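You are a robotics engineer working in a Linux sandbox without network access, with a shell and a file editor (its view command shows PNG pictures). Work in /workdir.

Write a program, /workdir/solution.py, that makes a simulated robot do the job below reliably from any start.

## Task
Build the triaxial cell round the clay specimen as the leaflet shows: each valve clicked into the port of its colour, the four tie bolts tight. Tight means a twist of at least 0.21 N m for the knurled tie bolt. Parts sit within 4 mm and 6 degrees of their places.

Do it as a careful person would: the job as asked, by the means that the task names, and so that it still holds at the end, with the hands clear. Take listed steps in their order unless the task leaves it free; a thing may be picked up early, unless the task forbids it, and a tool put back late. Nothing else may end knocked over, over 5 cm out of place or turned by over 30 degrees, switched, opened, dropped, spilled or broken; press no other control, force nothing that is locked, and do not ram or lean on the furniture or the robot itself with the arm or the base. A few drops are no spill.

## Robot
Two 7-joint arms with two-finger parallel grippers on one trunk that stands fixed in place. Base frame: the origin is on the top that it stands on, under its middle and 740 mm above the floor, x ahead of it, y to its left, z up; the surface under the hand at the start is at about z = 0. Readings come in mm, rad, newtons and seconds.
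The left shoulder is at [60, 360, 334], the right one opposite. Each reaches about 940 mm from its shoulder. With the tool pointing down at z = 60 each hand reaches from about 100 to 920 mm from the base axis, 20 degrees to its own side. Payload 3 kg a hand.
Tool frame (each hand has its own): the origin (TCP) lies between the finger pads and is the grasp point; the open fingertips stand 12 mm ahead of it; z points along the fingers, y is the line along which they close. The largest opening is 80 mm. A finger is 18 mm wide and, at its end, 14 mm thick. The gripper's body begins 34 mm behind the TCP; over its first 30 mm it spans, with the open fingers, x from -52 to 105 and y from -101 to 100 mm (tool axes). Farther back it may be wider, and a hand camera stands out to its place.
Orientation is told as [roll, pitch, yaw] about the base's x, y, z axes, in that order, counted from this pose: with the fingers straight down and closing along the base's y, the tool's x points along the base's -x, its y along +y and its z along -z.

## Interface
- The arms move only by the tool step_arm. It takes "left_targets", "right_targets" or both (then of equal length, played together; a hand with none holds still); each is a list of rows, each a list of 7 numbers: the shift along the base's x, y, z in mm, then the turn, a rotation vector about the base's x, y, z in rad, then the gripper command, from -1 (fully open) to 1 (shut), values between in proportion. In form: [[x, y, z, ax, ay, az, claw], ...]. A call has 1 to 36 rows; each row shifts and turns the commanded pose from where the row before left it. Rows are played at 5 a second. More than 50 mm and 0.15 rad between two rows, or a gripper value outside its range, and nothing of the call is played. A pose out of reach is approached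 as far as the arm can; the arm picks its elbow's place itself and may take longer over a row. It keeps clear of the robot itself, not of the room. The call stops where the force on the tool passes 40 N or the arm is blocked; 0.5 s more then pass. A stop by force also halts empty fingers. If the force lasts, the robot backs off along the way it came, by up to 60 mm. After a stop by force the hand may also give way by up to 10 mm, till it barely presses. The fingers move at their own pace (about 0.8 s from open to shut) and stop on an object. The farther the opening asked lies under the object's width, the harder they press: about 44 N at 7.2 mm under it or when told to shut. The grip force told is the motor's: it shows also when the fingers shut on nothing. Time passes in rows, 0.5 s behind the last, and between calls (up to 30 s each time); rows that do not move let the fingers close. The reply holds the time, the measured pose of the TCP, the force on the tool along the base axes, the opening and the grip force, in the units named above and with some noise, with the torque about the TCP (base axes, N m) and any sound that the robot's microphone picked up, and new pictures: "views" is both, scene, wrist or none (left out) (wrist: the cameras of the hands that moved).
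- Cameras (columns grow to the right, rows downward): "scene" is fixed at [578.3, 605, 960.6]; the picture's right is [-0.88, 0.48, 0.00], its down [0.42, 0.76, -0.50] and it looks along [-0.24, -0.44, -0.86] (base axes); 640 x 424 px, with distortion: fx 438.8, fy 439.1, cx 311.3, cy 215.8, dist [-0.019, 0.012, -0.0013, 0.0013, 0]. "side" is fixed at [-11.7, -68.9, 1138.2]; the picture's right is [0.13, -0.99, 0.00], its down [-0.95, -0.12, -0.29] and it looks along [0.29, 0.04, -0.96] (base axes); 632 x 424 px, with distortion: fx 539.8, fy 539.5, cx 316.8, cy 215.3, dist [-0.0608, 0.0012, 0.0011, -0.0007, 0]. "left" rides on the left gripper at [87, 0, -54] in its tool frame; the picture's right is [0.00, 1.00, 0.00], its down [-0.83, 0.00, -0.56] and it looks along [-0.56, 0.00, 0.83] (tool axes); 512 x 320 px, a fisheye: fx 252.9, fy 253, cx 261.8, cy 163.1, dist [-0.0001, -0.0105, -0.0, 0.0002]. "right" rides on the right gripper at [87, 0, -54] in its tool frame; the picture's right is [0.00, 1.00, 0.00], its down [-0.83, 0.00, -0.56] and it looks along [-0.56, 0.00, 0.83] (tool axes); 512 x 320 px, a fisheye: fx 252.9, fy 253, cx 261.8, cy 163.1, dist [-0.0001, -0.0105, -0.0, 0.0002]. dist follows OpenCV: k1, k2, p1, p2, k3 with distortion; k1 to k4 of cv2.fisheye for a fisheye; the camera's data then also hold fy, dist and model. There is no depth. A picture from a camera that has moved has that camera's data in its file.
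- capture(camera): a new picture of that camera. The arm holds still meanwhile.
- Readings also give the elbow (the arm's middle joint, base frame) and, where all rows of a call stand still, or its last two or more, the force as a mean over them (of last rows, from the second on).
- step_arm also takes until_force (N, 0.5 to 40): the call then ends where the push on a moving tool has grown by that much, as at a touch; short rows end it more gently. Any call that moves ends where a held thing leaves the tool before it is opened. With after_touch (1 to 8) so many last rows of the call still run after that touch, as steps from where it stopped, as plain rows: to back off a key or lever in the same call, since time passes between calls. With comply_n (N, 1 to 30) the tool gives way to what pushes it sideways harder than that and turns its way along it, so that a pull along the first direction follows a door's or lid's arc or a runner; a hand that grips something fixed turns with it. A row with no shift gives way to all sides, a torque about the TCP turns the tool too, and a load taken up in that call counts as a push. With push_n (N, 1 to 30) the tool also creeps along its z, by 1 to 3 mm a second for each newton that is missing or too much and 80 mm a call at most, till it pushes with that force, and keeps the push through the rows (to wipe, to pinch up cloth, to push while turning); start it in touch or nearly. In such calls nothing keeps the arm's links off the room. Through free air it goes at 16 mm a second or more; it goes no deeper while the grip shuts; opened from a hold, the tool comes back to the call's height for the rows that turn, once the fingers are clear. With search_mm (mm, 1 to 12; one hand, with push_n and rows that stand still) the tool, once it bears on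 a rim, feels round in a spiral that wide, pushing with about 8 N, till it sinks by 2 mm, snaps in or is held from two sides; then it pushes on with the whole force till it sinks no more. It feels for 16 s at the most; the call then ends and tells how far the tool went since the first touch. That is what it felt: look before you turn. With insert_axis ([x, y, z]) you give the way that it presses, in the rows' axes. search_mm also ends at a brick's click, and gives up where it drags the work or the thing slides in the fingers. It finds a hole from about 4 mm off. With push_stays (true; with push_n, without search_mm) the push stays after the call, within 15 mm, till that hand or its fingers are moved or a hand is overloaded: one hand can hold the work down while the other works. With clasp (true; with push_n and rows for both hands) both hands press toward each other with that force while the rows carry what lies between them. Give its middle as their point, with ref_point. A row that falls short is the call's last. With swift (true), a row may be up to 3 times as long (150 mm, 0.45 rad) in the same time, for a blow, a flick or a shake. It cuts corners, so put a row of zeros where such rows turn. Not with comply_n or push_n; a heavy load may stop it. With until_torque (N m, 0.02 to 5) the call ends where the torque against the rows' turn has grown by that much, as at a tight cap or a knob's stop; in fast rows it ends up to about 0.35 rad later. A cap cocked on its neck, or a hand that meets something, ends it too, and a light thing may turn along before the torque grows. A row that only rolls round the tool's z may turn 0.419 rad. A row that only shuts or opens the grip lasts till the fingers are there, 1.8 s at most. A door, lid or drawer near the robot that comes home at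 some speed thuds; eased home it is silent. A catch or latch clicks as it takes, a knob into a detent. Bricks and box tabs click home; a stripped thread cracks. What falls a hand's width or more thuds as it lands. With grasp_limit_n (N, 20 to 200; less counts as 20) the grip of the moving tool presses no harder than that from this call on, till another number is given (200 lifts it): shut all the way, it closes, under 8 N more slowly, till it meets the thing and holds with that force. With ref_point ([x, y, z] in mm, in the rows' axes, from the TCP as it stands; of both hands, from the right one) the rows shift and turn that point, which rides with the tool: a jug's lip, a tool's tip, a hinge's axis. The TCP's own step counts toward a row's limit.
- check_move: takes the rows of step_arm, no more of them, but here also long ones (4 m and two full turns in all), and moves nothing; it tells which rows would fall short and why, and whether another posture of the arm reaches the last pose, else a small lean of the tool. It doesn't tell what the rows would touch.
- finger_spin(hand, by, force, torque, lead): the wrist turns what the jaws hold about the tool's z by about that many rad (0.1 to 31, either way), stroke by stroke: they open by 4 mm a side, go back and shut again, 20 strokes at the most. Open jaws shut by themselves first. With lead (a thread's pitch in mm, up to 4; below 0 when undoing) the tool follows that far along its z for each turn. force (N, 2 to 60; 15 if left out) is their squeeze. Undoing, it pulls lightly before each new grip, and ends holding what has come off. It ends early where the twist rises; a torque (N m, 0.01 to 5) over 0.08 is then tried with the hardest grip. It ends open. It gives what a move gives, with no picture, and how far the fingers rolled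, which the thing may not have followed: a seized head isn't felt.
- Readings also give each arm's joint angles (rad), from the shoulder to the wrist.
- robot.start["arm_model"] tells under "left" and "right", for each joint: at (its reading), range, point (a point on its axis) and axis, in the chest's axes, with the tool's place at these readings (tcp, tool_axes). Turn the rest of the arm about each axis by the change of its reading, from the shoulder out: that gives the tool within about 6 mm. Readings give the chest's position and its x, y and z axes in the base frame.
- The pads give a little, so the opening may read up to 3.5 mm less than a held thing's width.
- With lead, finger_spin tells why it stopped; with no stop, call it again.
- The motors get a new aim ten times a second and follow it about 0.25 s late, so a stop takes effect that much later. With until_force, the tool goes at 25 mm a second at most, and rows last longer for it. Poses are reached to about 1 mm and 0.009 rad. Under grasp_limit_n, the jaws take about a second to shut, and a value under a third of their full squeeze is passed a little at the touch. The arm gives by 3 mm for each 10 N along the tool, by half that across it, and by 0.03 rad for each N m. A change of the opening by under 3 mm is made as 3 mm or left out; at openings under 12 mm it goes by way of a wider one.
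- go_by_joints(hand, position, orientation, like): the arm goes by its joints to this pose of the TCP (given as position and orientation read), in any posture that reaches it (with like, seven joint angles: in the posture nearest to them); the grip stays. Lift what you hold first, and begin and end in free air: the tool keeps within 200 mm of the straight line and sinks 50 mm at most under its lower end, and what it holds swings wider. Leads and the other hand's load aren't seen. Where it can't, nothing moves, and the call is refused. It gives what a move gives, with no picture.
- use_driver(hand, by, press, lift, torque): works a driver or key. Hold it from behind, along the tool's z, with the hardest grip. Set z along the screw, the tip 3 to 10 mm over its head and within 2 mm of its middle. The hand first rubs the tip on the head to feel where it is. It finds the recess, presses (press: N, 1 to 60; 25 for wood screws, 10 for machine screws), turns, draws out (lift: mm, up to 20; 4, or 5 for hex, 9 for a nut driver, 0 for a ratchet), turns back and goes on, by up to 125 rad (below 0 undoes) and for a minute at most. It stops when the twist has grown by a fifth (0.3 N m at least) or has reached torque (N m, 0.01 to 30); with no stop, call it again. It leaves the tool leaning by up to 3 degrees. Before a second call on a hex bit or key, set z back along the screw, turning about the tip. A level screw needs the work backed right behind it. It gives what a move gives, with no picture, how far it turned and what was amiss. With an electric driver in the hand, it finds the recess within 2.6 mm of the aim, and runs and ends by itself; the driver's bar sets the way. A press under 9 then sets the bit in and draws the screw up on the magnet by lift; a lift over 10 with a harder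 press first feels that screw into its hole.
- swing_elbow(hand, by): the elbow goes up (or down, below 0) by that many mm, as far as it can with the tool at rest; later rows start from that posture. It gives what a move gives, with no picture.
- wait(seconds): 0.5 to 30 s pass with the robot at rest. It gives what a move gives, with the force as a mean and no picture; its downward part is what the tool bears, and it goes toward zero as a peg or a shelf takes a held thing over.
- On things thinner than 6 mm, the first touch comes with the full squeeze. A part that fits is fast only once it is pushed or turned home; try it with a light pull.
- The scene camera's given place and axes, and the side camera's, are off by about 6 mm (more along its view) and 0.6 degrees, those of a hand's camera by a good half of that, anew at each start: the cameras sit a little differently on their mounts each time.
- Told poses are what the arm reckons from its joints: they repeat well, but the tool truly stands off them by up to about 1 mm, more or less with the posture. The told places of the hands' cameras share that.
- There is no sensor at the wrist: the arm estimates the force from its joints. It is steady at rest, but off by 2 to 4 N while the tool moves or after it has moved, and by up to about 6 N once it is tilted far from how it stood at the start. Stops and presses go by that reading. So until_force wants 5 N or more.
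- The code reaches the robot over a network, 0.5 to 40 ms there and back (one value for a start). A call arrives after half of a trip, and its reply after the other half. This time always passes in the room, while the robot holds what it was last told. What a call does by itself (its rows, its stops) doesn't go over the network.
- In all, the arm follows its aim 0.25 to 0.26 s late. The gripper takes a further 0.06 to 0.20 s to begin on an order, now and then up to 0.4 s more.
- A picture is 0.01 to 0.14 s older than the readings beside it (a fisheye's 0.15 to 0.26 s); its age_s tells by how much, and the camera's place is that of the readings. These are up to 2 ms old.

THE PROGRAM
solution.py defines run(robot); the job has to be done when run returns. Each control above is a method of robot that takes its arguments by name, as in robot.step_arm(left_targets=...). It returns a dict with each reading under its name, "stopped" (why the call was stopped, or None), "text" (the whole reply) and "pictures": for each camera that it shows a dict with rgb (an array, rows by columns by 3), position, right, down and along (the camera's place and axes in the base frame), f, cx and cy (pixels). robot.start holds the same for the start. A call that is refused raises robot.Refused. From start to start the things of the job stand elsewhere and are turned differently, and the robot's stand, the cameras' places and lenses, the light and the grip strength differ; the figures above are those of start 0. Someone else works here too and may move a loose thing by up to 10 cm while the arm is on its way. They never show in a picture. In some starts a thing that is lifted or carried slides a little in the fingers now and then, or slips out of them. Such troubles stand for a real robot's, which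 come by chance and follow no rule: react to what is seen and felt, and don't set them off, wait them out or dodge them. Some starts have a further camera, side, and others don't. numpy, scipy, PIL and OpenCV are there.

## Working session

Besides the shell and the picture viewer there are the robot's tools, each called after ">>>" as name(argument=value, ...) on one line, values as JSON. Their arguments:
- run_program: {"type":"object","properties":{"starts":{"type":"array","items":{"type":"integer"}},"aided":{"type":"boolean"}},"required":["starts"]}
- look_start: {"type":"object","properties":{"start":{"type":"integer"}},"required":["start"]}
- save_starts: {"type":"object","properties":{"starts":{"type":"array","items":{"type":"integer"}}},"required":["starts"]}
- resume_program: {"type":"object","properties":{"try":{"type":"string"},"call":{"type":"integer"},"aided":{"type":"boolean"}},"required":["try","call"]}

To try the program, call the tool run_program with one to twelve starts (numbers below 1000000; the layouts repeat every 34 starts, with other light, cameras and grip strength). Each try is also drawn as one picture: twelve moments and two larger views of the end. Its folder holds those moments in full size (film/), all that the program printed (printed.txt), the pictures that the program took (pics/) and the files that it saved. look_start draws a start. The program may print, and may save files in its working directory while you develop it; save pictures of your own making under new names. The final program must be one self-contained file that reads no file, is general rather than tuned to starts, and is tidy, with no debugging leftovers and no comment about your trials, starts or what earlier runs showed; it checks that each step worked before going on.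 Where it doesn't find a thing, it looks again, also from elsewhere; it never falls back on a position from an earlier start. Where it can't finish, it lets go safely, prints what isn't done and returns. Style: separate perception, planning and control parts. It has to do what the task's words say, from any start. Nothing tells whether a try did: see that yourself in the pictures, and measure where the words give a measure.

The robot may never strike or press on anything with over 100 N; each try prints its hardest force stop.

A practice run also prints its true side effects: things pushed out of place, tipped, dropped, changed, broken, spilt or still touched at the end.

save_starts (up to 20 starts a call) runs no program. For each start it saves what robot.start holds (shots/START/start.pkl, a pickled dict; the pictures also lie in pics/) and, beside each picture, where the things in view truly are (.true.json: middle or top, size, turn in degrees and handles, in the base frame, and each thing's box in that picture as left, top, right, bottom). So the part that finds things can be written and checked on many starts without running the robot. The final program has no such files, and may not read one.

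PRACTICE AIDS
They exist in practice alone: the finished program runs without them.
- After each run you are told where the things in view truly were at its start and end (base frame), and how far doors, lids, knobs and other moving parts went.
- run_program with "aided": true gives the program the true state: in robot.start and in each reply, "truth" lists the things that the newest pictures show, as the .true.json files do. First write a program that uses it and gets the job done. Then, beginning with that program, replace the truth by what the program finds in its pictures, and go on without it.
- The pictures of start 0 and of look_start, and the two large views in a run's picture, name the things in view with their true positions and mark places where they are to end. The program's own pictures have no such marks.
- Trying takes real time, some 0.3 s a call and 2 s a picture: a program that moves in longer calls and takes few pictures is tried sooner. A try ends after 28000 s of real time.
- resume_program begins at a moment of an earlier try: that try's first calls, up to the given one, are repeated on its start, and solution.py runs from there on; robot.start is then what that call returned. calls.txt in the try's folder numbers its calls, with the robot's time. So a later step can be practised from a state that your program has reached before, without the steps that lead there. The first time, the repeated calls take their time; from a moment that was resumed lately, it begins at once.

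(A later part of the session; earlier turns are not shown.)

```bash
cd /workdir; cat src/g_moves.py src/j_job.py
```

```text
# ============================================================================
# Planning: where a hand may go to look, to grasp and to put down
# ============================================================================

YAWS = np.radians(np.arange(-180, 180, 15))
SURVEY_POINTS = [(470, 60), (130, 110), (250, 260), (480, 290), (480, 540), (230, 550)]


def standing(cost, pose):
    return Option(cost, [pose, pose], None)


def parking_options(side):
    return [standing(abs(yaw - 1), Pose.tool(vec(260, side * 740, 430), side * yaw)) for yaw in (1.0, 0.7, 1.3)]


def viewing_options(eye, point, distance, yaw=0.0, insist=0.3):
    """Tool poses that aim the hand's camera at a point, best of all from straight above."""
    options = []
    for turned, tilt, farther in itertools.product(YAWS[::2], (0.6, 0.45, 0.3), (0, 50, 120)):
        sight = Pose.tool(point, yaw + turned, tilt).R @ eye.mount([0, 0, distance + farther])
        cost = 3 * (0.6 - tilt) + insist * abs(turned) + farther / 200
        options.append(standing(cost, Pose.tool(point - sight, yaw + turned, tilt)))
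    return options


def hovering_options(point, height, yaw):
    """Upright tool poses straight above a point, near that height and yaw."""
    return [standing(4 * abs(turned) + higher / 30, Pose.tool(vec(point[:2], height + higher), yaw + turned))
            for turned in (0, 0.3, -0.3, 0.6, -0.6) for higher in (0, 30, 60, 100, 150)]


# height and offset place the TCP on the part; width is what the jaws then read.
Grip = namedtuple("Grip", "height offset opening force width release lean")
GRIPS = {
    "valve": Grip(45, 0, 32, 200, 19, 28, 0.0),
    "ring": Grip(13, 43, 22, 30, 6.8, 16, 0.15),
    "stone": Grip(13, 0, 52, 30, 36.5, 46, 0.0),
    "specimen": Grip(62, 0, 52, 20, 37.8, 48, 0.75),
    "cap": Grip(16, 0, 52, 30, 37.2, 48, 0.3),
    "chamber": Grip(134, 43, 22, 200, 7, 16, 0.3),
    "plate": Grip(35, 0, 48, 200, 32, 44, 0.3),
    "bolt": Grip(184, 0, 42, 200, 27.5, 38, 0.3),
    "piston": Grip(106, 0, 28, 200, 12, 22, 0.3),
    "anvil": Grip(16, 0, 40, 30, 25.6, 36, 0.45),
}
# A part that lies or stands on its head is held low, so that the other hand can take its top.
LOW_GRIPS = {
    "valve": Grip(19, 0, 28, 200, 15, 28, 0.0),
    "specimen": Grip(32, 0, 52, 20, 37.8, 48, 0.0),
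    "cap": Grip(3, 0, 52, 30, 37.2, 48, 0.0),
    "bolt": Grip(125, 0, 22, 200, 7.5, 20, 0.0),
    "piston": Grip(58, 0, 26, 200, 11.5, 24, 0.0),
    "anvil": Grip(3, 0, 40, 30, 25.6, 36, 0.0),
}
# How far from its low grip a lying rod may also be taken.
ROD_SHIFTS = {"bolt": (0, 25, -25, -50, -75), "piston": (0, 18, -18, -33)}
HOVER = 60.0
FINGERTIP = 12.0


def from_above(cost, tool, lift=HOVER, note=None):
    return Option(cost, [tool, tool.shifted(lift * EZ)], note)


def tip_depth(tool):
    """How far below the TCP the fingertips' lowest corner is."""
    return FINGERTIP * abs(tool.axis[2]) + 9 * abs(tool.R[2, 0])


def off_the_table(tool):
    """The pose drawn back along the fingers until their tips clear the table."""
    return tool.shifted(max(tip_depth(tool) + 1.5 - tool.p[2], 0) * tool.axis / tool.axis[2])


def grasps(name, pose):
    """The ways to grasp a part, whether it stands, lies or stands on its head."""
    kind, upness = kind_of(name), pose.axis[2]
    if upness > 0.8:
        return upright_grasps(pose, GRIPS[kind])
    if kind not in LOW_GRIPS:
        return []
    if upness < -0.8:
        return upright_grasps(pose, LOW_GRIPS[kind]._replace(height=LOW_GRIPS[kind].height - 4))
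    return lying_grasps(kind, pose, bearing(pose.axis))


def lying_grasps(kind, pose, yaw):
    options = []
    for shift, askew, tilt in itertools.product(ROD_SHIFTS.get(kind, (0,)), (0, 0.2, -0.2), (0, 0.15, -0.15, 0.3, -0.3)):
        grip = LOW_GRIPS[kind]._replace(height=LOW_GRIPS[kind].height + shift)
        tool = off_the_table(Pose.tool(pose(grip.height * EZ) + 5 * EZ, yaw + askew, tilt))
        options.append(from_above(abs(shift) / 20 + 5 * abs(askew) + 10 * abs(tilt), tool, note=grip))
    return options


def upright_grasps(pose, grip):
    tilts = np.arange(-5, 6) * 0.15
    lean = turn_onto(EZ, pose.axis * np.sign(pose.axis[2]))
    options = []
    for yaw, tilt, offset in itertools.product(YAWS, tilts[np.abs(tilts) < grip.lean + 0.01], sorted({grip.offset, -grip.offset})):
        R = lean @ Pose.tool(pose.p, yaw, tilt).R
        tool = off_the_table(Pose(pose(grip.height * EZ) + offset * R[:, 1], R))
        options.append(from_above(8 * abs(tilt), tool, HOVER + 15, grip))
    return options


def footprint(name, pose):
    """Points round a turned part as it is seen from above."""
    sections = TURNED[kind_of(name)]
    if abs(pose.axis[2]) > 0.8:
        return pose.p + circle(max(sections)[0], 0, 48)
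    rim = [np.linspace([0, -r, z], [0, r, z], 21) for r, *ends in sections for z in ends]
    rim += [np.linspace([0, s * r, a], [0, s * r, b], 21) for r, a, b in sections for s in (1, -1)]
    return np.vstack(rim) @ [np.zeros(3), np.cross(EZ, pose.axis), pose.axis] + pose.p


def middle_of(name, pose):
    return pose(TURNED[kind_of(name)][-1][2] / 2 * EZ)


def pinches(name, pose):
    """Any grasps of a part that will do for taking it out of a tight corner."""
    kind = kind_of(name)
    if kind in LOW_GRIPS and abs(pose.axis[2]) < 0.8:
        return lying_pinches(name, pose) if kind == "valve" else lying_grasps(kind, pose, bearing(-pose.axis))
    if kind not in ("stone", "cap", "anvil") or pose.axis[2] < 0.8:
        return []
    touched = pose((TURNED[kind][0][2] - 3.5) * EZ)
    tools = [(tilt, Pose.tool(touched, yaw, tilt)) for yaw in YAWS for tilt in (-0.3, -0.45, -0.6, 0.7, 0.85, 1.0)]
    return [from_above(6 * abs(tilt), off_the_table(backed_off(tool, 6)), HOVER, GRIPS[kind]) for tilt, tool in tools]


def lying_pinches(name, pose):
    """Grasps from side to side or from end to end, wherever the pads find faces that lie opposite each other."""
    rim, centre = footprint(name, pose), middle_of(name, pose)
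    options = []
    for askew in np.radians(np.arange(0, 360, 10)):
        yaw = bearing(pose.axis) + askew
        ahead, aside = heading(yaw), heading(yaw + np.pi / 2)
        x, y = (rim - centre) @ ahead, (rim - centre) @ aside
        for middle in np.arange(x.min() + 2, x.max(), 2.0):
            pad, swept = np.abs(x - middle) < 8, np.abs(x - middle) < 11
            low, high = y[swept].min(), y[swept].max()
            first, second = x[pad & (y < y[pad].min() + 0.6)], x[pad & (y > y[pad].max() - 0.6)]
            skew = max(first.min() - second.max(), second.min() - first.max(), 0) / np.ptp(y[pad])
            if (skew < 0.35 and np.ptp(y[pad]) > 40) or (abs(wrap(askew, np.pi)) < 0.55 and np.ptp(y[pad]) > 14):
                point = centre + middle * ahead + (low + high) / 2 * aside
                opening = 6 * np.ceil((high - low + 5) / 6)
                grip = Grip(dot(point - pose.p, pose.axis), 0, opening, 30, None, opening + 3, 0)
                cost = 5 * abs(wrap(askew, np.pi / 2)) + abs(middle - 2.5 * np.cos(askew)) / 8
                options += [from_above(cost + 6 * abs(tilt), off_the_table(Pose.tool(point, yaw, tilt)), HOVER, grip)
                            for tilt in (0, 0.3, -0.3, -0.47, 0.7)]
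    return options


def shoves(room, name, pose, distance=45.0):
    """Ways to push a low part along the table with one finger of the open hand, to where there is more room."""
    if kind_of(name) not in ("valve", "cap", "anvil") or pose.p[2] > 25:
        return []
    centre, grip = middle_of(name, pose) * [1, 1, 0], Grip(0, 0, 80, 0, None, 80, 0)
    rim, options = footprint(name, pose) - centre, []
    for yaw, side in itertools.product(YAWS, (1, -1)):
        ahead, way = heading(yaw), side * heading(yaw + np.pi / 2)
        x, y = rim @ ahead, rim @ way
        open_by = room.tool_gaps(centre + distance * way, np.eye(3), np.array([[0, 0, 80, 60], [0, 0, 12, 24.0]]))
        cost = np.maximum(vec(24, 12) - open_by, 0).sum() / 8
        for off, tilt in itertools.product((0, 6, -6, 12, -12), (0, -0.3, -0.47, 0.35)):
            if (np.abs(x - off) < 5).any():
                tips = centre + off * ahead + (y[np.abs(x - off) < 11].min() - 3 + grip.opening / 2) * way
                start = off_the_table(Pose.tool(tips, yaw, tilt))
                end = start.shifted(distance * way)
                poses = [end.shifted(HOVER * EZ), end, start, start.shifted(HOVER * EZ)]
                options.append(Option(cost + abs(off) / 5 + 3 * abs(tilt), poses, grip))
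    return options


def lowest_point(solids):
    return min(s.pose.p[2] - np.abs(s.pose.R[2]) @ s.half - s.rounding * norm(s.pose.R[2, :2]) for s in solids)


def free_spots(room, tool, name, held, carried):
    """Ways to put a held part down on an open stretch of table, where it is easy to grasp again."""
    if angle_between((tool * held).axis, settled(name, tool * held).axis) > 0.2:
        tool = Pose(tool.p, turn_onto(tool.axis, -EZ) @ tool.R)
    tool = tool.shifted(-min(lowest_point(solids_of({name: tool * held})) - 0.5, tool.p[2] - tip_depth(tool) - 1.5) * EZ)
    shifts = np.vstack([circle(distance, 0, 16) for distance in (25, 50, 80, 120, 170, 240)])
    twists = np.array([vec(shift, 0, 0, yaw) for shift in shifts for yaw in (0, 0.8, -0.8, 1.6, -1.6, 3.0)])
    tools = [tool.nudged(twist) for twist in twists]
    retake = tool.inverse() * min(grasps(name, settled(name, tool * held)), key=lambda option: option.cost).way[0]
    p, R = map(np.array, zip(*((t(retake.p), t.R @ retake.R) for t in tools)))
    load = load_spheres(name, held)
    clear = np.array([room.tool_gaps(t.p, t.R, load).min() for t in tools])
    cost = crowding(ease(room.tool_gaps(p, R, carried) - 6, carried[:, 3])) + np.maximum(35 - clear, 0) / 3
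    cost += norm(twists[:, :3]) / 60 + np.abs(twists[:, 5]) / 2
    return [from_above(c, t) for c, gap, t in zip(cost, clear, tools)
            if np.isfinite(c) and gap > 8 and 90 < t.p[0] < 500 and abs(t.p[1]) < 420]


def closed_on(tool, pose, grip):
    """Where a part lies in the tool frame once the jaws have shut on it and squared it."""
    held = tool.inverse() * pose
    point = held(grip.height * EZ)
    squared = turn_onto(held.axis, EY * np.sign(held.axis[1]) if abs(held.axis[1]) > 0.7 else unit(held.axis * [1, 0, 1]))
    point[1] = np.sign(point[1]) * grip.offset
    return Pose(point - squared @ held.axis * grip.height, squared @ held.R)


def aligned(tool, held, point, axis=EZ, square_to=None):
    """The pose near that tool pose which sets a held part on a point and along an axis.

    With square_to, its sides also come parallel to that yaw.
    """
    R = turn_onto(tool.R @ held.axis, axis) @ tool.R
    if square_to is not None:
        R = turn(EZ * wrap(square_to - bearing(R @ held.R[:, 0]), np.pi / 2)) @ R
    return Pose(point - R @ held.p, R)


def screwed(tool, angle):
    """The poses that an upright tool goes through as it turns clockwise by an angle, the last one first."""
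    return [tool.nudged(vec(0, 0, 0, 0, 0, -share * angle)) for share in ((1, 2 / 3, 1 / 3, 0) if angle else (0,))]


def setting_options(held, point, lift, square_to=None, twist=0.0):
    """Ways to set a held part on a point from above, and to turn it there by twist."""
    tools = [aligned(Pose.tool(point, yaw), held, point, EZ, square_to) for yaw in (YAWS if square_to is None else YAWS[::6])]
    return [Option(0, screwed(tool, twist) + [tool.shifted(lift * EZ)], None) for tool in tools]


def backed_off(tool, by=HOVER):
    return tool.shifted(-by * tool.axis)


def offering_options(held, height, side):
    """Ways for a hand on that side to hold a part out, top first, to the other hand."""
    options = []
    best_slope = np.clip(0.8 - 0.5 * np.arctan2(held.axis[2], -held.axis[0]), 0, 0.9)
    for x, y, z, yaw, slope in itertools.product((330, 250, 410), (0, -80, 80), (300, 380, 460), (0, 0.5, -0.5), (0, -0.3)):
        tool = Pose.tool([x, y, z], yaw - side * np.pi / 2, -best_slope - slope)
        axis = tool.R @ -EX
        tool = aligned(tool, held, tool.p - height * axis, axis)
        cost = abs(x - 330) / 150 + abs(y) / 150 + (z - 300) / 60 + abs(yaw) + abs(slope)
        options.append(Option(cost, [tool, backed_off(tool)], None))
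    return options


def taking_options(giver, part, grip):
    """Grasps, from its top, of a part that another tool holds low."""
    closing = unit(giver.R[:, 1] - part.axis * dot(giver.R[:, 1], part.axis))
    options = []
    for y, tilt in itertools.product((closing, -closing), (0, 0.2, -0.2, 0.4, -0.4)):
        tool = Pose(part(grip.height * EZ), turn(tilt * y) @ np.array([np.cross(y, -part.axis), y, -part.axis]).T)
        options.append(Option(3 - 3 * dot(tool.R[:, 0], giver.axis) + 15 * abs(tilt), [tool, backed_off(tool)], grip))
    return options


def swung(pose, pivot, point, by):
    """The pose turned about a pivot, so that a point which rides with it is shifted by that much."""
    R = turn_onto(point - pivot, point + by - pivot)
    return Pose(pivot + R @ (pose.p - pivot), R @ pose.R)


def likeliest_spot(misses, spread, catch=1.0):
    """Where to try next for a hole that lies within spread (x, y) of nought and was missed at those spots."""
    spots = grid(*np.outer(spread, np.linspace(-4, 4, 33)), 0)[:, :2]
    belief = np.exp(-norm(spots / spread) ** 1.5)
    for miss in misses:
        belief *= 0.03 + ramp(norm(spots - miss), 0.6 * catch, 1.4 * catch)
    return spots[(ramp(cdist(spots, spots), 1.4 * catch, 0.6 * catch) @ belief).argmax()]


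Stroke = namedtuple("Stroke", "angle opening")


def winding_options(head, angles):
    """Ways to come down on a bolt's head and to turn it by strokes."""
    options = []
    for yaw, angle in itertools.product(YAWS[::2], angles):
        way = screwed(Pose.tool(head, yaw), angle) + [Pose.tool(head + 45 * EZ, yaw)]
        options.append(Option(1.5 * (max(angles) - angle), way, Stroke(angle, GRIPS["bolt"].release)))
    return options


# ============================================================================
# The job
# ============================================================================

WayOut = namedtuple("WayOut", "point direction")


class Workshop:
    """The robot's moves, looks and grasps, of which the steps of the job are made."""

    def __init__(self, robot):
        self.rig = Rig(robot)
        self.things, self.arms = self.rig.things, list(self.rig.arms.values())
        self.parked = {}
        self.fitted = []
        self.lost = {}

    # ---- getting about ----

    def plans(self, arm, options, without=(), opening=None, load=True, other_q=None):
        """The options that the arm can follow, best first."""
        room = self.rig.room(arm, without, other_q)
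        steps = 1 if all(o.way[0] is o.way[-1] for o in options) else 4
        return best_ways(room, arm.hand, options, arm.carried(opening, load), arm.q, steps)

    def best_for_either(self, options, name):
        """The best plan of either arm for grasping a part, with the other arm parked; or None."""
< truncated lines 312-350 >
...o(arm, parking_options(arm.chain.side))
            self.parked[arm.hand] = arm.q
        self.rig.travel(arm, self.parked[arm.hand])

    def approach(self, arm, tool, direction=EZ, short=0.0, guarded=0.0):
        """Lines up with a pose and goes straight in, to that much short of it; the guarded end goes by feel."""
        start = tool.shifted(direction * dot(arm.pose.p - tool.p, direction))
        if norm(arm.pose.twist_to(start) * vec(1, 1, 1, 100, 100, 100)) > 2:
            arm.glide(start, 60)
        arm.way_out = WayOut(start.p, direction)
        if dot(arm.pose.p - tool.p, direction) > short + guarded + 3:
            arm.glide(tool.shifted((short + guarded) * direction), 70)
        if guarded:
            arm.settle(tool.shifted((short + guarded) * direction))
            arm.glide(tool.shifted(short * direction), 25, until_force=9)
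        arm.settle(tool.shifted(short * direction))

    def lower(self, arm, tool, force=6.0, beyond=0.0, speed=8.0, along=0.0):
        """Lowers the load gently to a tool pose, or a little beyond; returns by how much it stayed short."""
        arm.feel(arm.way_to(tool, along) - beyond * EZ, force, speed)
        self.check_grip(arm)
        return arm.pose.p[2] - tool.p[2]

    def leave(self, arm):
        """Takes the hand back out the way it came in."""
        if arm.way_out:
            point, direction = arm.way_out
            arm.glide(arm.pose.shifted(direction * dot(point - arm.pose.p, direction)), 80)
            arm.way_out = None

    # ---- looking ----

    def survey(self, yaw=0.0):
        """Pictures of the whole table, taken from above everything on it."""
        views = []
        self.things["unseen"] = Pose()
        try:
            for arm in self.arms:
                self.park(self.rig.other(arm))
                arm.set_opening(arm.OPEN)
                side, own = arm.chain.side, []
                for x, y in SURVEY_POINTS[::side]:
                    self.go(arm, viewing_options(arm.eye, vec(x, side * y, 0), 430, side * yaw, 0.3 + abs(yaw)))
                    own.append(self.rig.look(arm))
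                arm.eye.white = np.median([view.table_colour() for view in own], axis=0)
                views += own
        finally:
            del self.things["unseen"]
        return views

    def calibrate(self, arm):
        """Turns the hand round above the base, at two heights, to learn how its camera sits."""
        self.park(self.rig.other(arm))
        base, views = self.things["base"], []
        for height, yaws in ((260, (-3, -1, 1, 3)), (130, (3.4, 1.2, -1.2, -3.4))):
            for yaw in yaws:
                for plan in self.plans(arm, hovering_options(base([0, -24, 0]), height, yaw * np.pi / 4))[:1]:
                    self.travel(arm, plan.entry)
                    views.append(self.of(self.rig.look(arm), "base"))
        fit = calibrate(views, base)
        if fit is None or fit.quality < 0.7:
            raise Trouble(f"the {arm.hand} camera's pictures of the base do not agree")
        self.things["base"] = fit.pose
        return fit

    def get_bearings(self):
        """Finds all things on the table, and learns how the two cameras sit."""
        views = self.survey()
        stock = take_stock(views)
        if len(stock) <= len(STOCK):
            views += self.survey(np.pi / 2)
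            stock = take_stock(views)
        if not {"base", "leaflet", "bolt rack"} <= set(stock):
            raise Trouble("the base, the leaflet or the bolt rack is not seen")
        self.things.update(stock)
        for arm in self.arms[::-1]:
            self.calibrate(arm)
        self.things.update(take_stock(views), base=self.things["base"])

    def of(self, view, name):
        """The view as far as nothing else hides that part in it."""
        loads = {arm.load: arm.pose * arm.held for arm in self.arms if arm.load}
        return view.behind(solids_of({**self.things, **loads}, [name]))

    @property
    def landmark(self):
        """The part by which the cell is found: the base, until the plate hides it."""
        return "plate" if "plate" in self.fitted else "base"

    def note(self, name, pose):
        """Notes where a part is; the rest of the cell goes along with its landmark."""
        if name == self.landmark == "plate":
            pose = Pose.flat(pose.p, self.things[name].yaw + wrap(pose.yaw - self.things[name].yaw, np.pi / 2))
        if name == self.landmark:
            moved = pose * self.things[name].inverse()
            self.things.update({part: moved * self.things[part] for part in ["base"] + self.fitted if part in self.things})
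        self.things[name] = pose
        self.lost.pop(name, None)

    def locate(self, view, name):
        """Finds a resting part in a close view, at its known place or not far from it."""
        view, known = self.of(view, name), self.things[name]
        fit = measure_around([view], name, known)
        pose = fit.pose
        if fit.quality < look_of(name).least - 0.05:
            pose = find([view], name, self.things, [(resting_as(name, known), known.p, 130)])
        if pose is None:
            self.lost[name] = known
            raise Trouble(f"the {name} is not where it was")
        self.note(name, pose)
        return self.things[name]

    def view_from(self, point, distance, yaw):
        """A picture of a point, taken by the nearest free hand."""
        arm = min((arm for arm in self.arms if not arm.load), key=lambda arm: norm(arm.chain.shoulder - point))
        self.park(self.rig.other(arm))
        arm.set_opening(arm.OPEN)
        self.go(arm, viewing_options(arm.eye, point, distance, yaw, 1.0))
        return self.rig.look(arm)

    def lookouts(self, name):
        """Yields pictures in which to search for a part, with the trials for that: near by first, then all over."""
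        last = self.lost.get(name)
        as_it_was = [(resting_as(name, last), last.p, 130)] if last else []

        def trials(centre, reach):
            return as_it_was + (hiding_places(name, self.things, centre, reach) if name != self.landmark else [])

        if last:
            yield [self.view_from(last.p - 50 * heading(yaw), 310, yaw) for yaw in (0, 2.1, -2.1)], trials(last.p, 190)
        for yaw in (0.0, np.pi / 2) if not any(arm.load for arm in self.arms) else ():
            yield self.survey(yaw), trials(TABLE_MIDDLE, TABLE_REACH)

    def examine(self, name, pose):
        """Looks closely at a part that may have tumbled; returns how it truly lies, or None if it is not there."""
        if kind_of(name) not in LOW_GRIPS:
            return pose
        middle, size = middle_of(name, pose), TURNED[kind_of(name)][-1][2]
        self.things[name] = pose
        try:
            views = [self.of(self.view_from(middle, 165 + size / 3, yaw), name) for yaw in (1.0, 3.1, -1.0)]
        finally:
            del self.things[name]
        return find(views, name, self.things, hiding_places(name, self.things, middle, 20 + size / 2))

    def seek(self, name):
        """Searches for a part that has gone astray."""
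        if name != self.landmark:
            self.things.pop(name, None)
        ruled_out = []
        for views, trials in self.lookouts(name):
            views = [self.of(view, name) for view in views]
            for _ in range(3):
                guess = find(views, name, self.things, trials, ruled_out)
                if guess is None:
                    break
                pose = self.examine(name, guess)
                if pose:
                    return self.note(name, pose)
                ruled_out.append(guess.p)
        raise Trouble(f"the {name} is not to be found")

    # ---- grasping and letting go ----

    def check_grip(self, arm):
        if not arm.holds:
            raise Trouble(f"the {arm.load} has left the hand")

    def check_load(self, arm, view):
        """Makes sure that the hand still holds its load, and sees how it lies there now."""
        self.check_grip(arm)
        fit = measure_held(view, arm.load, arm.held)
        if fit.quality > 0.3:
            arm.held = fit.pose

    def grasp(self, arm, name, pose, grip):
        tool = arm.pose
        arm.set_opening(0, grip.force)
        width = arm.opening
        if abs(width - grip.width) > 3 if grip.width else width < 5:
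            arm.set_opening(grip.opening)
            raise Trouble(f"the jaws shut to {width:.0f} mm on the {name}")
        arm.load, arm.grip, arm.held = name, grip._replace(width=width), closed_on(tool, pose, grip)

    def let_go(self, arm):
        """Opens the jaws; returns where that leaves the load."""
        pose = arm.pose * arm.held
        arm.set_opening(arm.grip.release)
        arm.load = None
        return pose

    def reach_for(self, name, options_for):
        """Brings a hand above a part by the best of options_for(name, pose), and takes a close look.

        Returns the arm, and the plan with its way corrected by that look.
        """
        for _ in range(4):
            planned = self.things[name]
            plan = self.best_for_either(options_for(name, planned), name)
            if plan is None:
                raise Trouble(f"no hand has room at the {name}")
            arm, spot = self.enter(plan), plan.option.note.height * EZ
            pose = self.locate(self.rig.look(arm), name)
            twist = vec(pose(spot) - planned(spot), rotvec_of(turn_onto(planned.axis, pose.axis)))
            if norm(twist[:3]) < 4 and norm(twist[3:]) < 0.15:
                return arm, plan._replace(option=plan.option._replace(way=[tool.nudged(twist) for tool in plan.option.way]))
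        raise Trouble(f"the {name} does not keep its place")

    def pick(self, name, options_for):
        """Picks a part up; returns the arm."""
        arm, plan = self.reach_for(name, options_for)
        with self.shunning(arm, plan.inner):
            self.approach(arm, plan.option.way[0], guarded=26)
            self.grasp(arm, name, self.things[name], plan.option.note)
        del self.things[name]
        self.leave(arm)
        self.check_grip(arm)
        return arm

    def shoves(self, name, pose):
        return shoves(self.rig.room(self.arms[0], [name]), name, pose)

    def shove(self, name):
        """Pushes a part along the table with one finger."""
        arm, plan = self.reach_for(name, self.shoves)
        _, end, start, _ = plan.option.way
        with self.shunning(arm, plan.inner):
            self.approach(arm, start, guarded=26)
            self.things[name] = self.lost[name] = self.things[name].shifted(0.8 * (end.p - start.p))
            arm.glide(end, 25, until_force=12)
        self.leave(arm)
        self.seek(name)

    def work_free(self, name):
        """Moves a part that lies in a tight corner to where it can be grasped properly."""
        def cost_of(options_for):
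            plan = self.best_for_either(options_for(name, self.things[name]), name)
            return plan.cost if plan else np.inf

        for _ in range(4):
            direct = cost_of(grasps)
            if direct < 7:
                return
            pinched, shoved = cost_of(pinches) + 2, cost_of(self.shoves) + 6
            if direct <= min(pinched, shoved):
                return
            if pinched <= shoved:
                self.set_aside(self.pick(name, pinches))
            else:
                self.shove(name)

    def set_aside(self, arm):
        """Puts the load down on an open stretch of table."""
        name = arm.load
        self.park(self.rig.other(arm))
        spots = free_spots(self.rig.room(arm), arm.pose, name, arm.held, arm.carried(arm.grip.release, load=False))
        tool = self.go(arm, spots, opening=arm.grip.release, load=False).way[0]
        self.approach(arm, tool, short=20)
        self.lower(arm, tool, speed=15)
        pose = self.let_go(arm)
        self.things[name] = settled(name, pose)
        self.leave(arm)
        self.locate(self.rig.look(arm), name)

    def hand_over(self, giver):
        """Passes a part that is held low to the other hand, which takes its top; returns that arm."""
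        taker, name = self.rig.other(giver), giver.load
        grip = GRIPS[kind_of(name)]
        self.check_load(giver, self.rig.look(giver))
        for _ in range(3):
            held = giver.held
            grip = grip._replace(height=max(grip.height, giver.grip.height + 24, held.inverse().p[2] + 24))
            for offer in self.plans(giver, offering_options(held, grip.height, giver.chain.side)):
                tool = offer.option.way[0]
                takes = self.plans(taker, taking_options(tool, tool * held, grip), [name], grip.opening, other_q=offer.inner)
                if takes:
                    break
            else:
                self.set_aside(giver)
                raise Trouble(f"the hands have no room to pass the {name}")
            self.travel(giver, offer.inner)
            self.check_load(giver, self.rig.look(giver))
            if angle_between(held.axis, giver.held.axis) < 0.12:
                break
        taker.set_opening(grip.opening)
        self.travel(taker, takes[0].entry)
        view = self.rig.look(taker)
        self.check_grip(giver)
        pose = measure([view], name, giver.pose * giver.held, vec(1.5, 1.5, 1.5, 0.01, 0.01, 0.01), reach=6).pose
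        take = min((o.way[0] for o in taking_options(giver.pose, pose, grip)), key=lambda t: norm(taker.pose.twist_to(t)[3:]))
        self.approach(taker, take, -take.axis, guarded=18)
        self.grasp(taker, name, pose, grip)
        self.let_go(giver)
        giver.way_out = WayOut(backed_off(giver.pose).p, -giver.pose.axis)
        self.leave(giver)
        self.leave(taker)
        return taker

    def take(self, name):
        """Gets a part into a hand, by its top; returns the arm."""
        arm = next((arm for arm in self.arms if arm.load == name), None)
        if arm and arm.grip.width and arm.held.axis[2] < -0.85:
            return arm
        if arm and abs(arm.held.axis[1]) > 0.7:
            self.set_aside(arm)
            arm = None
        if arm is None:
            if name not in self.things:
                self.seek(name)
            self.work_free(name)
            arm = self.pick(name, grasps)
        return arm if arm.held.axis[2] < -0.7 else self.hand_over(arm)

    def recover(self):
        """Brings the hands back into free air after a trouble, and looks for what has gone astray."""
        for arm in sorted(self.arms, key=lambda arm: arm.way_out is None):
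            arm.rest()
            if arm.load and not arm.holds:
                self.lost[arm.load], arm.load = settled(arm.load, arm.pose * arm.held), None
            if not arm.load and arm.asked_opening == 0:
                arm.set_opening(arm.grip.release)
            self.leave(arm)
        for name in list(self.lost):
            self.seek(name)
```

```bash
cd /workdir; cat src/f_plan.py src/h_ctrl.py
```

```text
def load_spheres(name, held):
    """Spheres round a part that the tool holds at the pose held."""
    kind = kind_of(name)
    if kind == "plate":
        parts = [beads([x, -46, 10], [x, 46, 10], 14, 1.3) for x in (-46, -15, 15, 46)]
    elif kind == "ring":
        parts = [np.c_[circle(43, 2.5, 16), np.full(16, 4.5)]]
    elif kind == "chamber":
        parts = [beads([0, 0, 46], [0, 0, 94], 48), np.c_[circle(38, 9, 16), np.full(16, 10)]]
    else:
        parts = []
        for radius, bottom, top in TURNED[kind]:
            if top - bottom >= 2 * radius:
                parts.append(beads([0, 0, bottom + radius], [0, 0, top - radius], radius * 1.2, 1.5))
            else:
                half = (top - bottom) / 2
                parts.append(np.c_[circle(radius - half, bottom + half, 8), np.full(8, half + 1)])
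    spheres = np.vstack(parts)
    return np.c_[held(spheres[:, :3]), spheres[:, 3]]


def robot_solids(chain):
    """The foot and column that an arm stands on."""
    foot = Pose([*chain.shoulder[:2], 0])
    shapes = [Solid.cylinder(72, 0, 80), Solid.cylinder(60, 0, 300), Solid.block((-160, 15), (-95, 95), (0, 18)),
              Solid.block((-145, 15), (-72, 72), (0, 85)), Solid.block((-115, 10), (-60, 60), (0, 120))]
    return [s.at(foot) for s in shapes]


def keep_out(chain):
    """Spheres round an arm's foot, which the robot does not let a hand enter."""
    return np.array([vec(chain.shoulder[:2], z, 103) for z in (73, 102, 131)])


MAST = [Solid.cylinder(46, 0, 85), Solid.block((-118, 74), (-30, 30), (80, 110)),
        Solid.cylinder(21, 0, 1000).at(Pose([-4, 0, 100], turn(-EY * 0.212)))]


class Room:
    """Tells how near one arm comes to everything else.  Gaps are capped at FAR."""

    FAR = 60.0
    LINK_MARGIN = 18.0

    def __init__(self, chain, other, other_spheres, solids, shunned):
        self.chain, self.shunned = chain, shunned
        self.own = robot_solids(chain)
        self.solids = solids + MAST + robot_solids(other)
        self.other = np.vstack([other_spheres, beads(other.shoulder * [1, 1, 0.2], other.shoulder, 56, 1.2)])
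        self.other[self.other[:, 3] > 40, 3] += self.LINK_MARGIN
        self.feet = [keep_out(chain), keep_out(other)]

    def gaps(self, centres, radii, solids):
        """Each sphere's distance from the solids."""
        gaps = np.full(centres.shape[:-1], self.FAR)
        radii = np.broadcast_to(radii, gaps.shape)
        for solid in solids:
            extent = np.abs(solid.pose.R) @ (solid.half + solid.rounding * vec(1, 1, 0)) + self.FAR
            near = centres[..., 2] - radii < solid.pose.p[2] + extent[2]
            for k in (0, 1):
                near &= np.abs(centres[..., k] - solid.pose.p[k]) - radii < extent[k]
            if near.any():
                gaps[near] = np.minimum(gaps[near], solid.distance(centres[near]) - radii[near])
        return gaps

    def from_spheres(self, centres, radii, groups):
        """Each sphere's distance from groups of other spheres."""
        gaps = np.full(centres.shape[:-1], self.FAR)
        radii = np.broadcast_to(radii, gaps.shape)
        for group in groups:
            where, size = group[:, :3], group[:, 3]
            low, high = (where - size[:, None]).min(0) - self.FAR, (where + size[:, None]).max(0) + self.FAR
            near = ((centres + radii[..., None] > low) & (centres - radii[..., None] < high)).all(-1)
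            if near.any():
                gaps[near] = np.minimum(gaps[near], (cdist(centres[near], where) - size).min(1) - radii[near])
        return gaps

    def tool_gaps(self, p, R, carried):
        """Gaps (..., n) of the carried spheres at tool poses, whatever the posture."""
        centres = carried[:, :3] @ np.swapaxes(R, -1, -2) + p[..., None, :]
        return np.minimum(self.gaps(centres, carried[:, 3], self.solids + self.own),
                          2 * self.from_spheres(centres, carried[:, 3], self.feet))

    def arm_gaps(self, q, carried):
        """Gaps (..., n) of the links' spheres, then of the carried ones."""
        chain = self.chain
        centres = chain.spheres(q, carried)
        radii = vec(chain.links[:, 3], carried[:, 3])
        link = vec(chain.link_of, np.full(len(carried), 6))
        gaps = np.minimum(self.gaps(centres, radii, self.solids), self.from_spheres(centres, radii, [self.other]))
        gaps = np.minimum(gaps, 2 * self.from_spheres(centres, radii, self.feet))
        gaps[..., link == 0] = np.maximum(gaps[..., link == 0], self.FAR)
        outer, far = link >= 3, (link >= 4) & (radii > 12)
        gaps[..., outer] = np.minimum(gaps[..., outer], self.gaps(centres[..., outer, :], radii[outer], self.own))
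        for k in np.flatnonzero(link <= 2):
            apart = norm(centres[..., far, :] - centres[..., k, None, :]) - radii[far] - radii[k]
            gaps[..., far] = np.minimum(gaps[..., far], apart + 10)
        lifted = np.flatnonzero(radii > 8)
        gaps[..., lifted] = np.minimum(gaps[..., lifted], centres[..., lifted, 2] - radii[lifted])
        return gaps, centres[..., 2] - radii


def ease(gaps, radii):
    """One figure for a set of gaps, in which fingers need less room than links.

    15 is comfortable and 3 is the least that will do.
    """
    return (gaps * np.interp(radii, [5, 12, 25, 45], [3.5, 1.5, 1.3, 0.6])).min(-1)


def crowding(clearance):
    return np.where(clearance < 3, np.inf, np.maximum(18 - clearance, 0) ** 2 / 25)


def between(way, count):
    """Positions and rotations at count steps along each leg of a way of poses."""
    p, R = [way[0].p], [way[0].R]
    share = np.arange(1, count + 1)[:, None] / count
    for a, b in zip(way, way[1:]):
        twist = a.twist_to(b)
        p.extend(a.p + share * twist[:3])
        R.extend(turn(share * twist[3:]) @ a.R)
    return np.array(p), np.array(R)


# A way is a list of tool poses joined by straight moves.  It is entered at its last pose.
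Option = namedtuple("Option", "cost way note")
Plan = namedtuple("Plan", "cost hand option entry inner")


def follow(room, q, p, R, carried):
    """Costs of running through the poses (n, steps) from postures q, and the last postures."""
    chain = room.chain
    radii = vec(chain.links[:, 3], carried[:, 3])
    cost, worst = np.zeros(len(q)), np.full(len(q), np.inf)
    q = q.copy()
    for k in range(p.shape[1]):
        live = np.flatnonzero(np.isfinite(cost))
        moved = chain.track(q[live], p[live, k], R[live, k])
        slack = chain.slack(moved)
        sound = (slack > 0.04) & (np.abs(moved - q[live]).max(-1) < 0.6) & (moved[:, 3] > 0.62)
        sound &= norm(chain.forward(moved)[0] - p[live, k]) < 1.5
        q[live] = moved
        worst[live] = np.minimum(worst[live], ease(room.arm_gaps(moved, carried)[0], radii))
        strain = 25 * np.maximum(0.3 - slack, 0) ** 2 + 6 * np.maximum(1.0 - moved[:, 3], 0) ** 2
        cost[live] = np.where(sound & (worst[live] >= 3), np.maximum(cost[live], strain), np.inf)
    return cost + crowding(worst), q


def same_pose(pose, p, R):
    return (norm(p - pose.p) < 12) & (np.abs(R - pose.R).max((-1, -2)) < 0.12)


def best_ways(room, hand, options, carried, now, steps=4, enough=3):
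    """The cheapest options with postures for them, best first."""
    chain = room.chain
    if not options:
        return []
    p, R = map(np.array, zip(*(between(o.way, steps) for o in options)))
    own_cost = np.array([o.cost for o in options])
    bound = own_cost + crowding(ease(room.tool_gaps(p, R, carried), carried[:, 3]).min(-1))
    order = [k for k in np.argsort(bound, kind="stable") if np.isfinite(bound[k])]
    plans = []
    for first in range(0, len(order), 12):
        batch = np.array(order[first:first + 12])
        if len(plans) >= enough and plans[0].cost < bound[batch[0]] + 1.5:
            break
        which, inner = chain.postures(p[batch, 0], R[batch, 0])
        keep = chain.slack(inner) > 0.04
        which, inner = batch[which[keep]], inner[keep]
        if not len(inner):
            continue
        cost, entry = follow(room, inner, p[which], R[which], carried)
        middle = (chain.low + chain.high) / 2
        cost += own_cost[which] + 0.25 * np.abs(entry - now).max(-1) + 0.1 * norm(entry - now)
        cost += 0.15 * ((inner - middle)[:, [0, 2, 4]] ** 2).sum(-1)
        for posture in room.shunned:
            cost += 8 * (np.minimum(norm(entry - posture), norm(inner - posture)) < 0.7)
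            cost += 4 * same_pose(chain.pose(posture), p[which], R[which]).any(-1)
        for k in np.unique(which):
            best = min(np.flatnonzero(which == k), key=cost.__getitem__)
            if np.isfinite(cost[best]):
                plans.append(Plan(cost[best], hand, options[k], entry[best], inner[best]))
        plans.sort(key=lambda plan: plan.cost)
    return plans


class Router:
    """Finds postures that lead from one posture to another by straight joint moves.

    The tool keeps well away from everything where it can, and near upright if asked.
    """

    # Tries, gap to keep, height to keep and lean allowed, from generous to tight.
    STAGES = ((40, 35, 160, 0.35), (80, 25, 120, 0.7), (500, 15, 60, 1.5))

    def __init__(self, room, start, goal, carried, upright, rng):
        self.room, self.chain, self.carried, self.upright, self.rng = room, room.chain, carried, upright, rng
        self.ends = np.array([start, goal])
        self.end_gaps, self.end_heights = (np.min(v, -1) for v in room.arm_gaps(self.ends, carried))
        self.end_lean = self.lean(self.ends).max()

    def lean(self, q):
        return angle_between(self.chain.forward(q)[1][..., 2], -EZ)

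    def advance(self, a, b, stage):
        """The farthest posture that is come to on the way from a to b."""
        _, margin, floor, lean = stage
        q = np.linspace(a, b, int(np.abs(b - a).max() / 0.04) + 3)
        gaps, heights = self.room.arm_gaps(q, self.carried)
        away = np.abs(q[:, None] - self.ends).max(-1)
        fits = gaps.min(-1) >= np.minimum(margin, (self.end_gaps - 2 + 50 * away).min(-1))
        fits &= heights.min(-1) >= np.minimum(floor, (self.end_heights - 8 + 120 * away).min(-1))
        fits &= self.lean(q) < self.end_lean + lean + (0 if self.upright else 0.6)
        return b if fits.all() else q[max(fits.argmin() - 3, 0)]

    def sample(self, near):
        """A random posture, mostly with the tool higher and more upright than in posture near."""
        rng, chain = self.rng, self.chain
        q = near + rng.normal(0, rng.uniform(0.1, 0.7), 7)
        if rng.uniform() < 0.7:
            raised = chain.forward(near)[0] + vec(rng.normal(0, 70, 2), rng.uniform(0, 250))
            for share in (0.25, 0.5, 1.0):
                p, R = chain.forward(q)
                q = chain.track(q, p + share * (raised - p), turn(share * np.cross(R[:, 2], -EZ)) @ R, 1)
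        return np.clip(q, chain.low + 0.08, chain.high - 0.08)

    def connect(self, stage):
        """Grows a tree of paths from either end until the two meet."""
        trees = [[[end]] for end in self.ends]

        def nearest(tree, q):
            return min(tree, key=lambda path: norm(path[-1] - q))

        grown = trees[0][0]
        for k in range(stage[0]):
            met = nearest(trees[1 - k % 2], grown[-1])
            if self.advance(grown[-1], met[-1], stage) is met[-1]:
                return grown + met[::-1] if k % 2 == 0 else met + grown[::-1]
            tree = trees[1 - k % 2]
            pool = tree if self.rng.uniform() < 0.7 else trees[k % 2]
            target = self.sample(pool[self.rng.integers(len(pool))][-1])
            grown = nearest(tree, target)
            step = self.advance(grown[-1], target, stage)
            if norm(step - grown[-1]) > 0.1:
                grown = grown + [step]
                tree.append(grown)
        return None

    def shortened(self, path, stage):
        """The path without needless corners, and with the others cut as far as they can be."""
        k = 1
        while k < len(path) - 1:
            before, corner, after = path[k - 1:k + 2]
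            middle = (before + after) / 2
            for share in (1.0, 0.7, 0.4, 0.0):
                cut = corner + share * (middle - corner)
                if self.advance(before, cut, stage) is cut and self.advance(cut, after, stage) is after:
                    break
            path[k:k + 1] = [] if share == 1.0 else [cut]
            k += share != 1.0
        return path

    def route(self):
        """The postures after the start, or None."""
        for stage in self.STAGES:
            path = self.connect(stage)
            if path:
                return self.shortened(self.shortened(path, stage), stage)[1:]
        return None


def legs(chain, start, goal):
    """A straight joint move, cut into pieces in which the tool goes nearly straight."""
    p = chain.forward(np.linspace(start, goal, 9))[0]
    bulge = norm(p - np.linspace(p[0], p[-1], 9)).max()
    if bulge < 90 and p[:, 2].min() > min(p[0, 2], p[-1, 2]) - 25 and np.abs(goal - start)[:6].max() < 1.6:
        return [goal]
    middle = (start + goal) / 2
    return legs(chain, start, middle) + legs(chain, middle, goal)


# ============================================================================
# Control
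# ============================================================================

class Trouble(Exception):
    """A step did not go as planned; it can be tried again."""


class Arm:
    """One arm with its gripper and camera."""

    OPEN = 80.0

    def __init__(self, rig, hand):
        self.rig, self.robot, self.hand = rig, rig.robot, hand
        self.chain = Chain(rig.robot.start, hand)
        self.eye = Eye()
        if hand in rig.robot.start["pictures"]:
            self.eye.note(self.pose, rig.robot.start["pictures"][hand])
        self.asked_opening = self.OPEN
        self.load = self.held = self.grip = None
        self.way_out = None
        self.shunned = []

    def reading(self, name):
        return np.array(self.rig.reply[f"{self.hand}_{name}"], float)

    @property
    def q(self):
        return self.reading("joint angles")

    @property
    def pose(self):
        return Pose(self.reading("position"), Rotation.from_euler("xyz", self.reading("orientation")).as_matrix() @ TOOL_DOWN)

    @property
    def opening(self):
        return float(self.reading("width"))

    @property
    def force(self):
        return self.reading("wrist_force")

    @property
    def holds(self):
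        return self.load is not None and self.opening > 0.45 * self.grip.width

    def carried(self, opening=None, load=True):
        """Spheres round all that rides with the tool."""
        parts = [self.chain.hand, finger_spheres(self.opening if opening is None else opening)]
        if load and self.load:
            parts.append(load_spheres(self.load, self.held))
        return np.vstack(parts)

    def spheres(self, q=None, load=True):
        """Spheres round the whole arm, as it stands or in posture q."""
        carried = self.carried(load=load)
        centres = self.chain.spheres(self.q if q is None else q, carried)
        return np.c_[centres, vec(self.chain.links[:, 3], carried[:, 3])]

    def call(self, control, **arguments):
        try:
            self.rig.reply = getattr(self.robot, control)(**arguments)
        except self.robot.Refused as refusal:
            raise Trouble(f"{control} was refused: {refusal}") from None
        self.rig.sounds += [line for line in self.rig.reply["text"].splitlines() if line.startswith("heard")]
        return self.rig.reply

    def play(self, twists, **options):
        """Plays rows; returns why they were stopped, or None."""
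        rows = [[*map(float, twist), 1 - 2 * self.asked_opening / self.OPEN] for twist in twists]
        for first in range(0, len(rows), 36):
            reply = self.call("step_arm", **{f"{self.hand}_targets": rows[first:first + 36]}, **options)
            if reply["stopped"]:
                return reply["stopped"]
        return None

    def shift(self, twist, speed, **options):
        count = int(np.ceil(max(norm(twist[:3]) / (speed / 5), norm(twist[3:]) / 0.1, 1)))
        return self.play([twist / count] * count, **options)

    def glide(self, pose, speed=100.0, **options):
        """A straight move that is meant to meet nothing.  After a push, the first try falls short."""
        for _ in range(2):
            stopped = self.shift(self.pose.twist_to(pose), speed, **options)
            if stopped:
                raise Trouble(f"the {self.hand} hand was stopped: {stopped}")
            if norm(self.pose.p - pose.p) < 5:
                return
        raise Trouble(f"the {self.hand} hand does not get there")

    def way_to(self, pose, along=0.0):
        """The shift that a point that far up the load, or else the TCP, has to make to get to a tool pose."""
        point = self.held(along * EZ) if self.load else np.zeros(3)
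        return pose(point) - self.pose(point)

    def settle(self, pose, within=0.7, along=0.0):
        """Trims the tool's pose, which a single move reaches to about 1 mm."""
        for _ in range(3):
            way = self.way_to(pose, along)
            if norm(self.pose.twist_to(pose)[3:]) > 0.011:
                self.glide(pose, 40)
            elif norm(way) > within:
                self.glide(self.pose.shifted(way), 40)

    def feel(self, by, force=6.0, speed=10.0):
        """Moves until the tool is pushed back with that force; tells whether it was."""
        return self.shift(vec(by, 0, 0, 0), speed, until_force=force) is not None

    def set_opening(self, opening, force=None):
        self.asked_opening = float(np.clip(opening, 0, self.OPEN))
        self.play([np.zeros(6)], **({} if force is None else {"grasp_limit_n": force}))

    def is_held_down(self):
        """Tells by light pulls whether the thing in the jaws is fast; if it is not, it ends a little higher."""
        top = self.pose.p[2] + 8
        for _ in range(3):
            height = self.pose.p[2]
            if not self.feel((top + 3 - height) * EZ):
                return False
            if self.pose.p[2] - height < 2.5:
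                break
        return True

    def roll(self, angle, step=0.4, **options):
        """Turns about the tool's own axis, clockwise as seen from the wrist."""
        count = int(np.ceil(abs(angle) / step))
        return self.play([vec(0, 0, 0, self.pose.axis * angle / count)] * count, **options)

    def rolled_since(self, pose):
        """How far the upright tool has turned clockwise from that pose."""
        return (pose.yaw - self.pose.yaw + 0.3) % (2 * np.pi) - 0.3

    def wind(self, angle, step):
        """Turns what the jaws hold, unless it resists; returns how far it went and whether it did resist."""
        start = self.pose
        stopped = self.roll(angle, step, until_torque=0.3)
        if stopped and "torque" not in stopped:
            raise Trouble(f"the {self.hand} hand was stopped in a turn: {stopped}")
        return self.rolled_since(start), stopped is not None

    def rest(self, seconds=0.5):
        self.call("wait", seconds=seconds)

    def go_to_posture(self, q, halvings=4):
        """A straight joint move.  One that is refused is made in halves, a short one by rows."""
        pose = self.chain.pose(q)
        try:
            reply = self.call("go_by_joints", hand=self.hand, position=pose.p.tolist(),
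                              orientation=Rotation.from_matrix(pose.R @ TOOL_DOWN).as_euler("xyz").tolist(),
                              like=self.chain.to_ask_for(q).tolist())
        except Trouble:
            if np.abs(q - self.q).max() < 0.12:
                return self.glide(pose)
            if not halvings:
                raise
            self.go_to_posture((self.q + q) / 2, halvings - 1)
            return self.go_to_posture(q, halvings - 1)
        if reply["stopped"]:
            raise Trouble(f"the {self.hand} arm was stopped on its way: {reply['stopped']}")

    def distance_from(self, q):
        """How far any part of the arm is from where it would be in posture q."""
        here, there = self.chain.spheres(np.array([self.q, q]), self.chain.hand)
        return norm(here - there).max()


class Rig:
    """Both arms, and what is known of the things around them."""

    def __init__(self, robot):
        self.robot, self.reply = robot, robot.start
        self.arms = {hand: Arm(self, hand) for hand in ("left", "right")}
        self.things = {}
        self.sounds = []
        self.rng = np.random.default_rng(0)

    def other(self, arm):
        return self.arms["right" if arm.hand == "left" else "left"]

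    def room(self, arm, without=(), other_q=None):
        other = self.other(arm)
        spheres = other.spheres(other_q, other.load not in without)
        return Room(arm.chain, other.chain, spheres, solids_of(self.things, without), arm.shunned)

    def look(self, arm):
        """A picture from an arm's camera, taken at rest."""
        arm.rest()
        picture = self.robot.capture(camera=arm.hand)["pictures"][arm.hand]
        arm.eye.note(arm.pose, picture)
        links = arm.spheres()[np.flatnonzero(arm.chain.link_of < 4)]
        view = View(picture, arm.eye, arm.opening, np.vstack([links, self.other(arm).spheres(load=False)]))
        return view.behind(MAST + [s for a in self.arms.values() for s in robot_solids(a.chain)])

    def travel(self, arm, goal):
        """Takes an arm to a posture through free air."""
        for _ in range(4):
            if arm.distance_from(goal) < 3:
                return
            path = Router(self.room(arm), arm.q, goal, arm.carried(), arm.load is not None, self.rng).route()
            if path is None:
                raise Trouble(f"no way for the {arm.hand} arm")
            for leg in [leg for a, b in zip([arm.q] + path, path) for leg in legs(arm.chain, a, b)]:
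                arm.go_to_posture(leg)
                if arm.distance_from(leg) > 30:
                    break
            else:
                return
        raise Trouble(f"the {arm.hand} arm does not take the planned posture")
```

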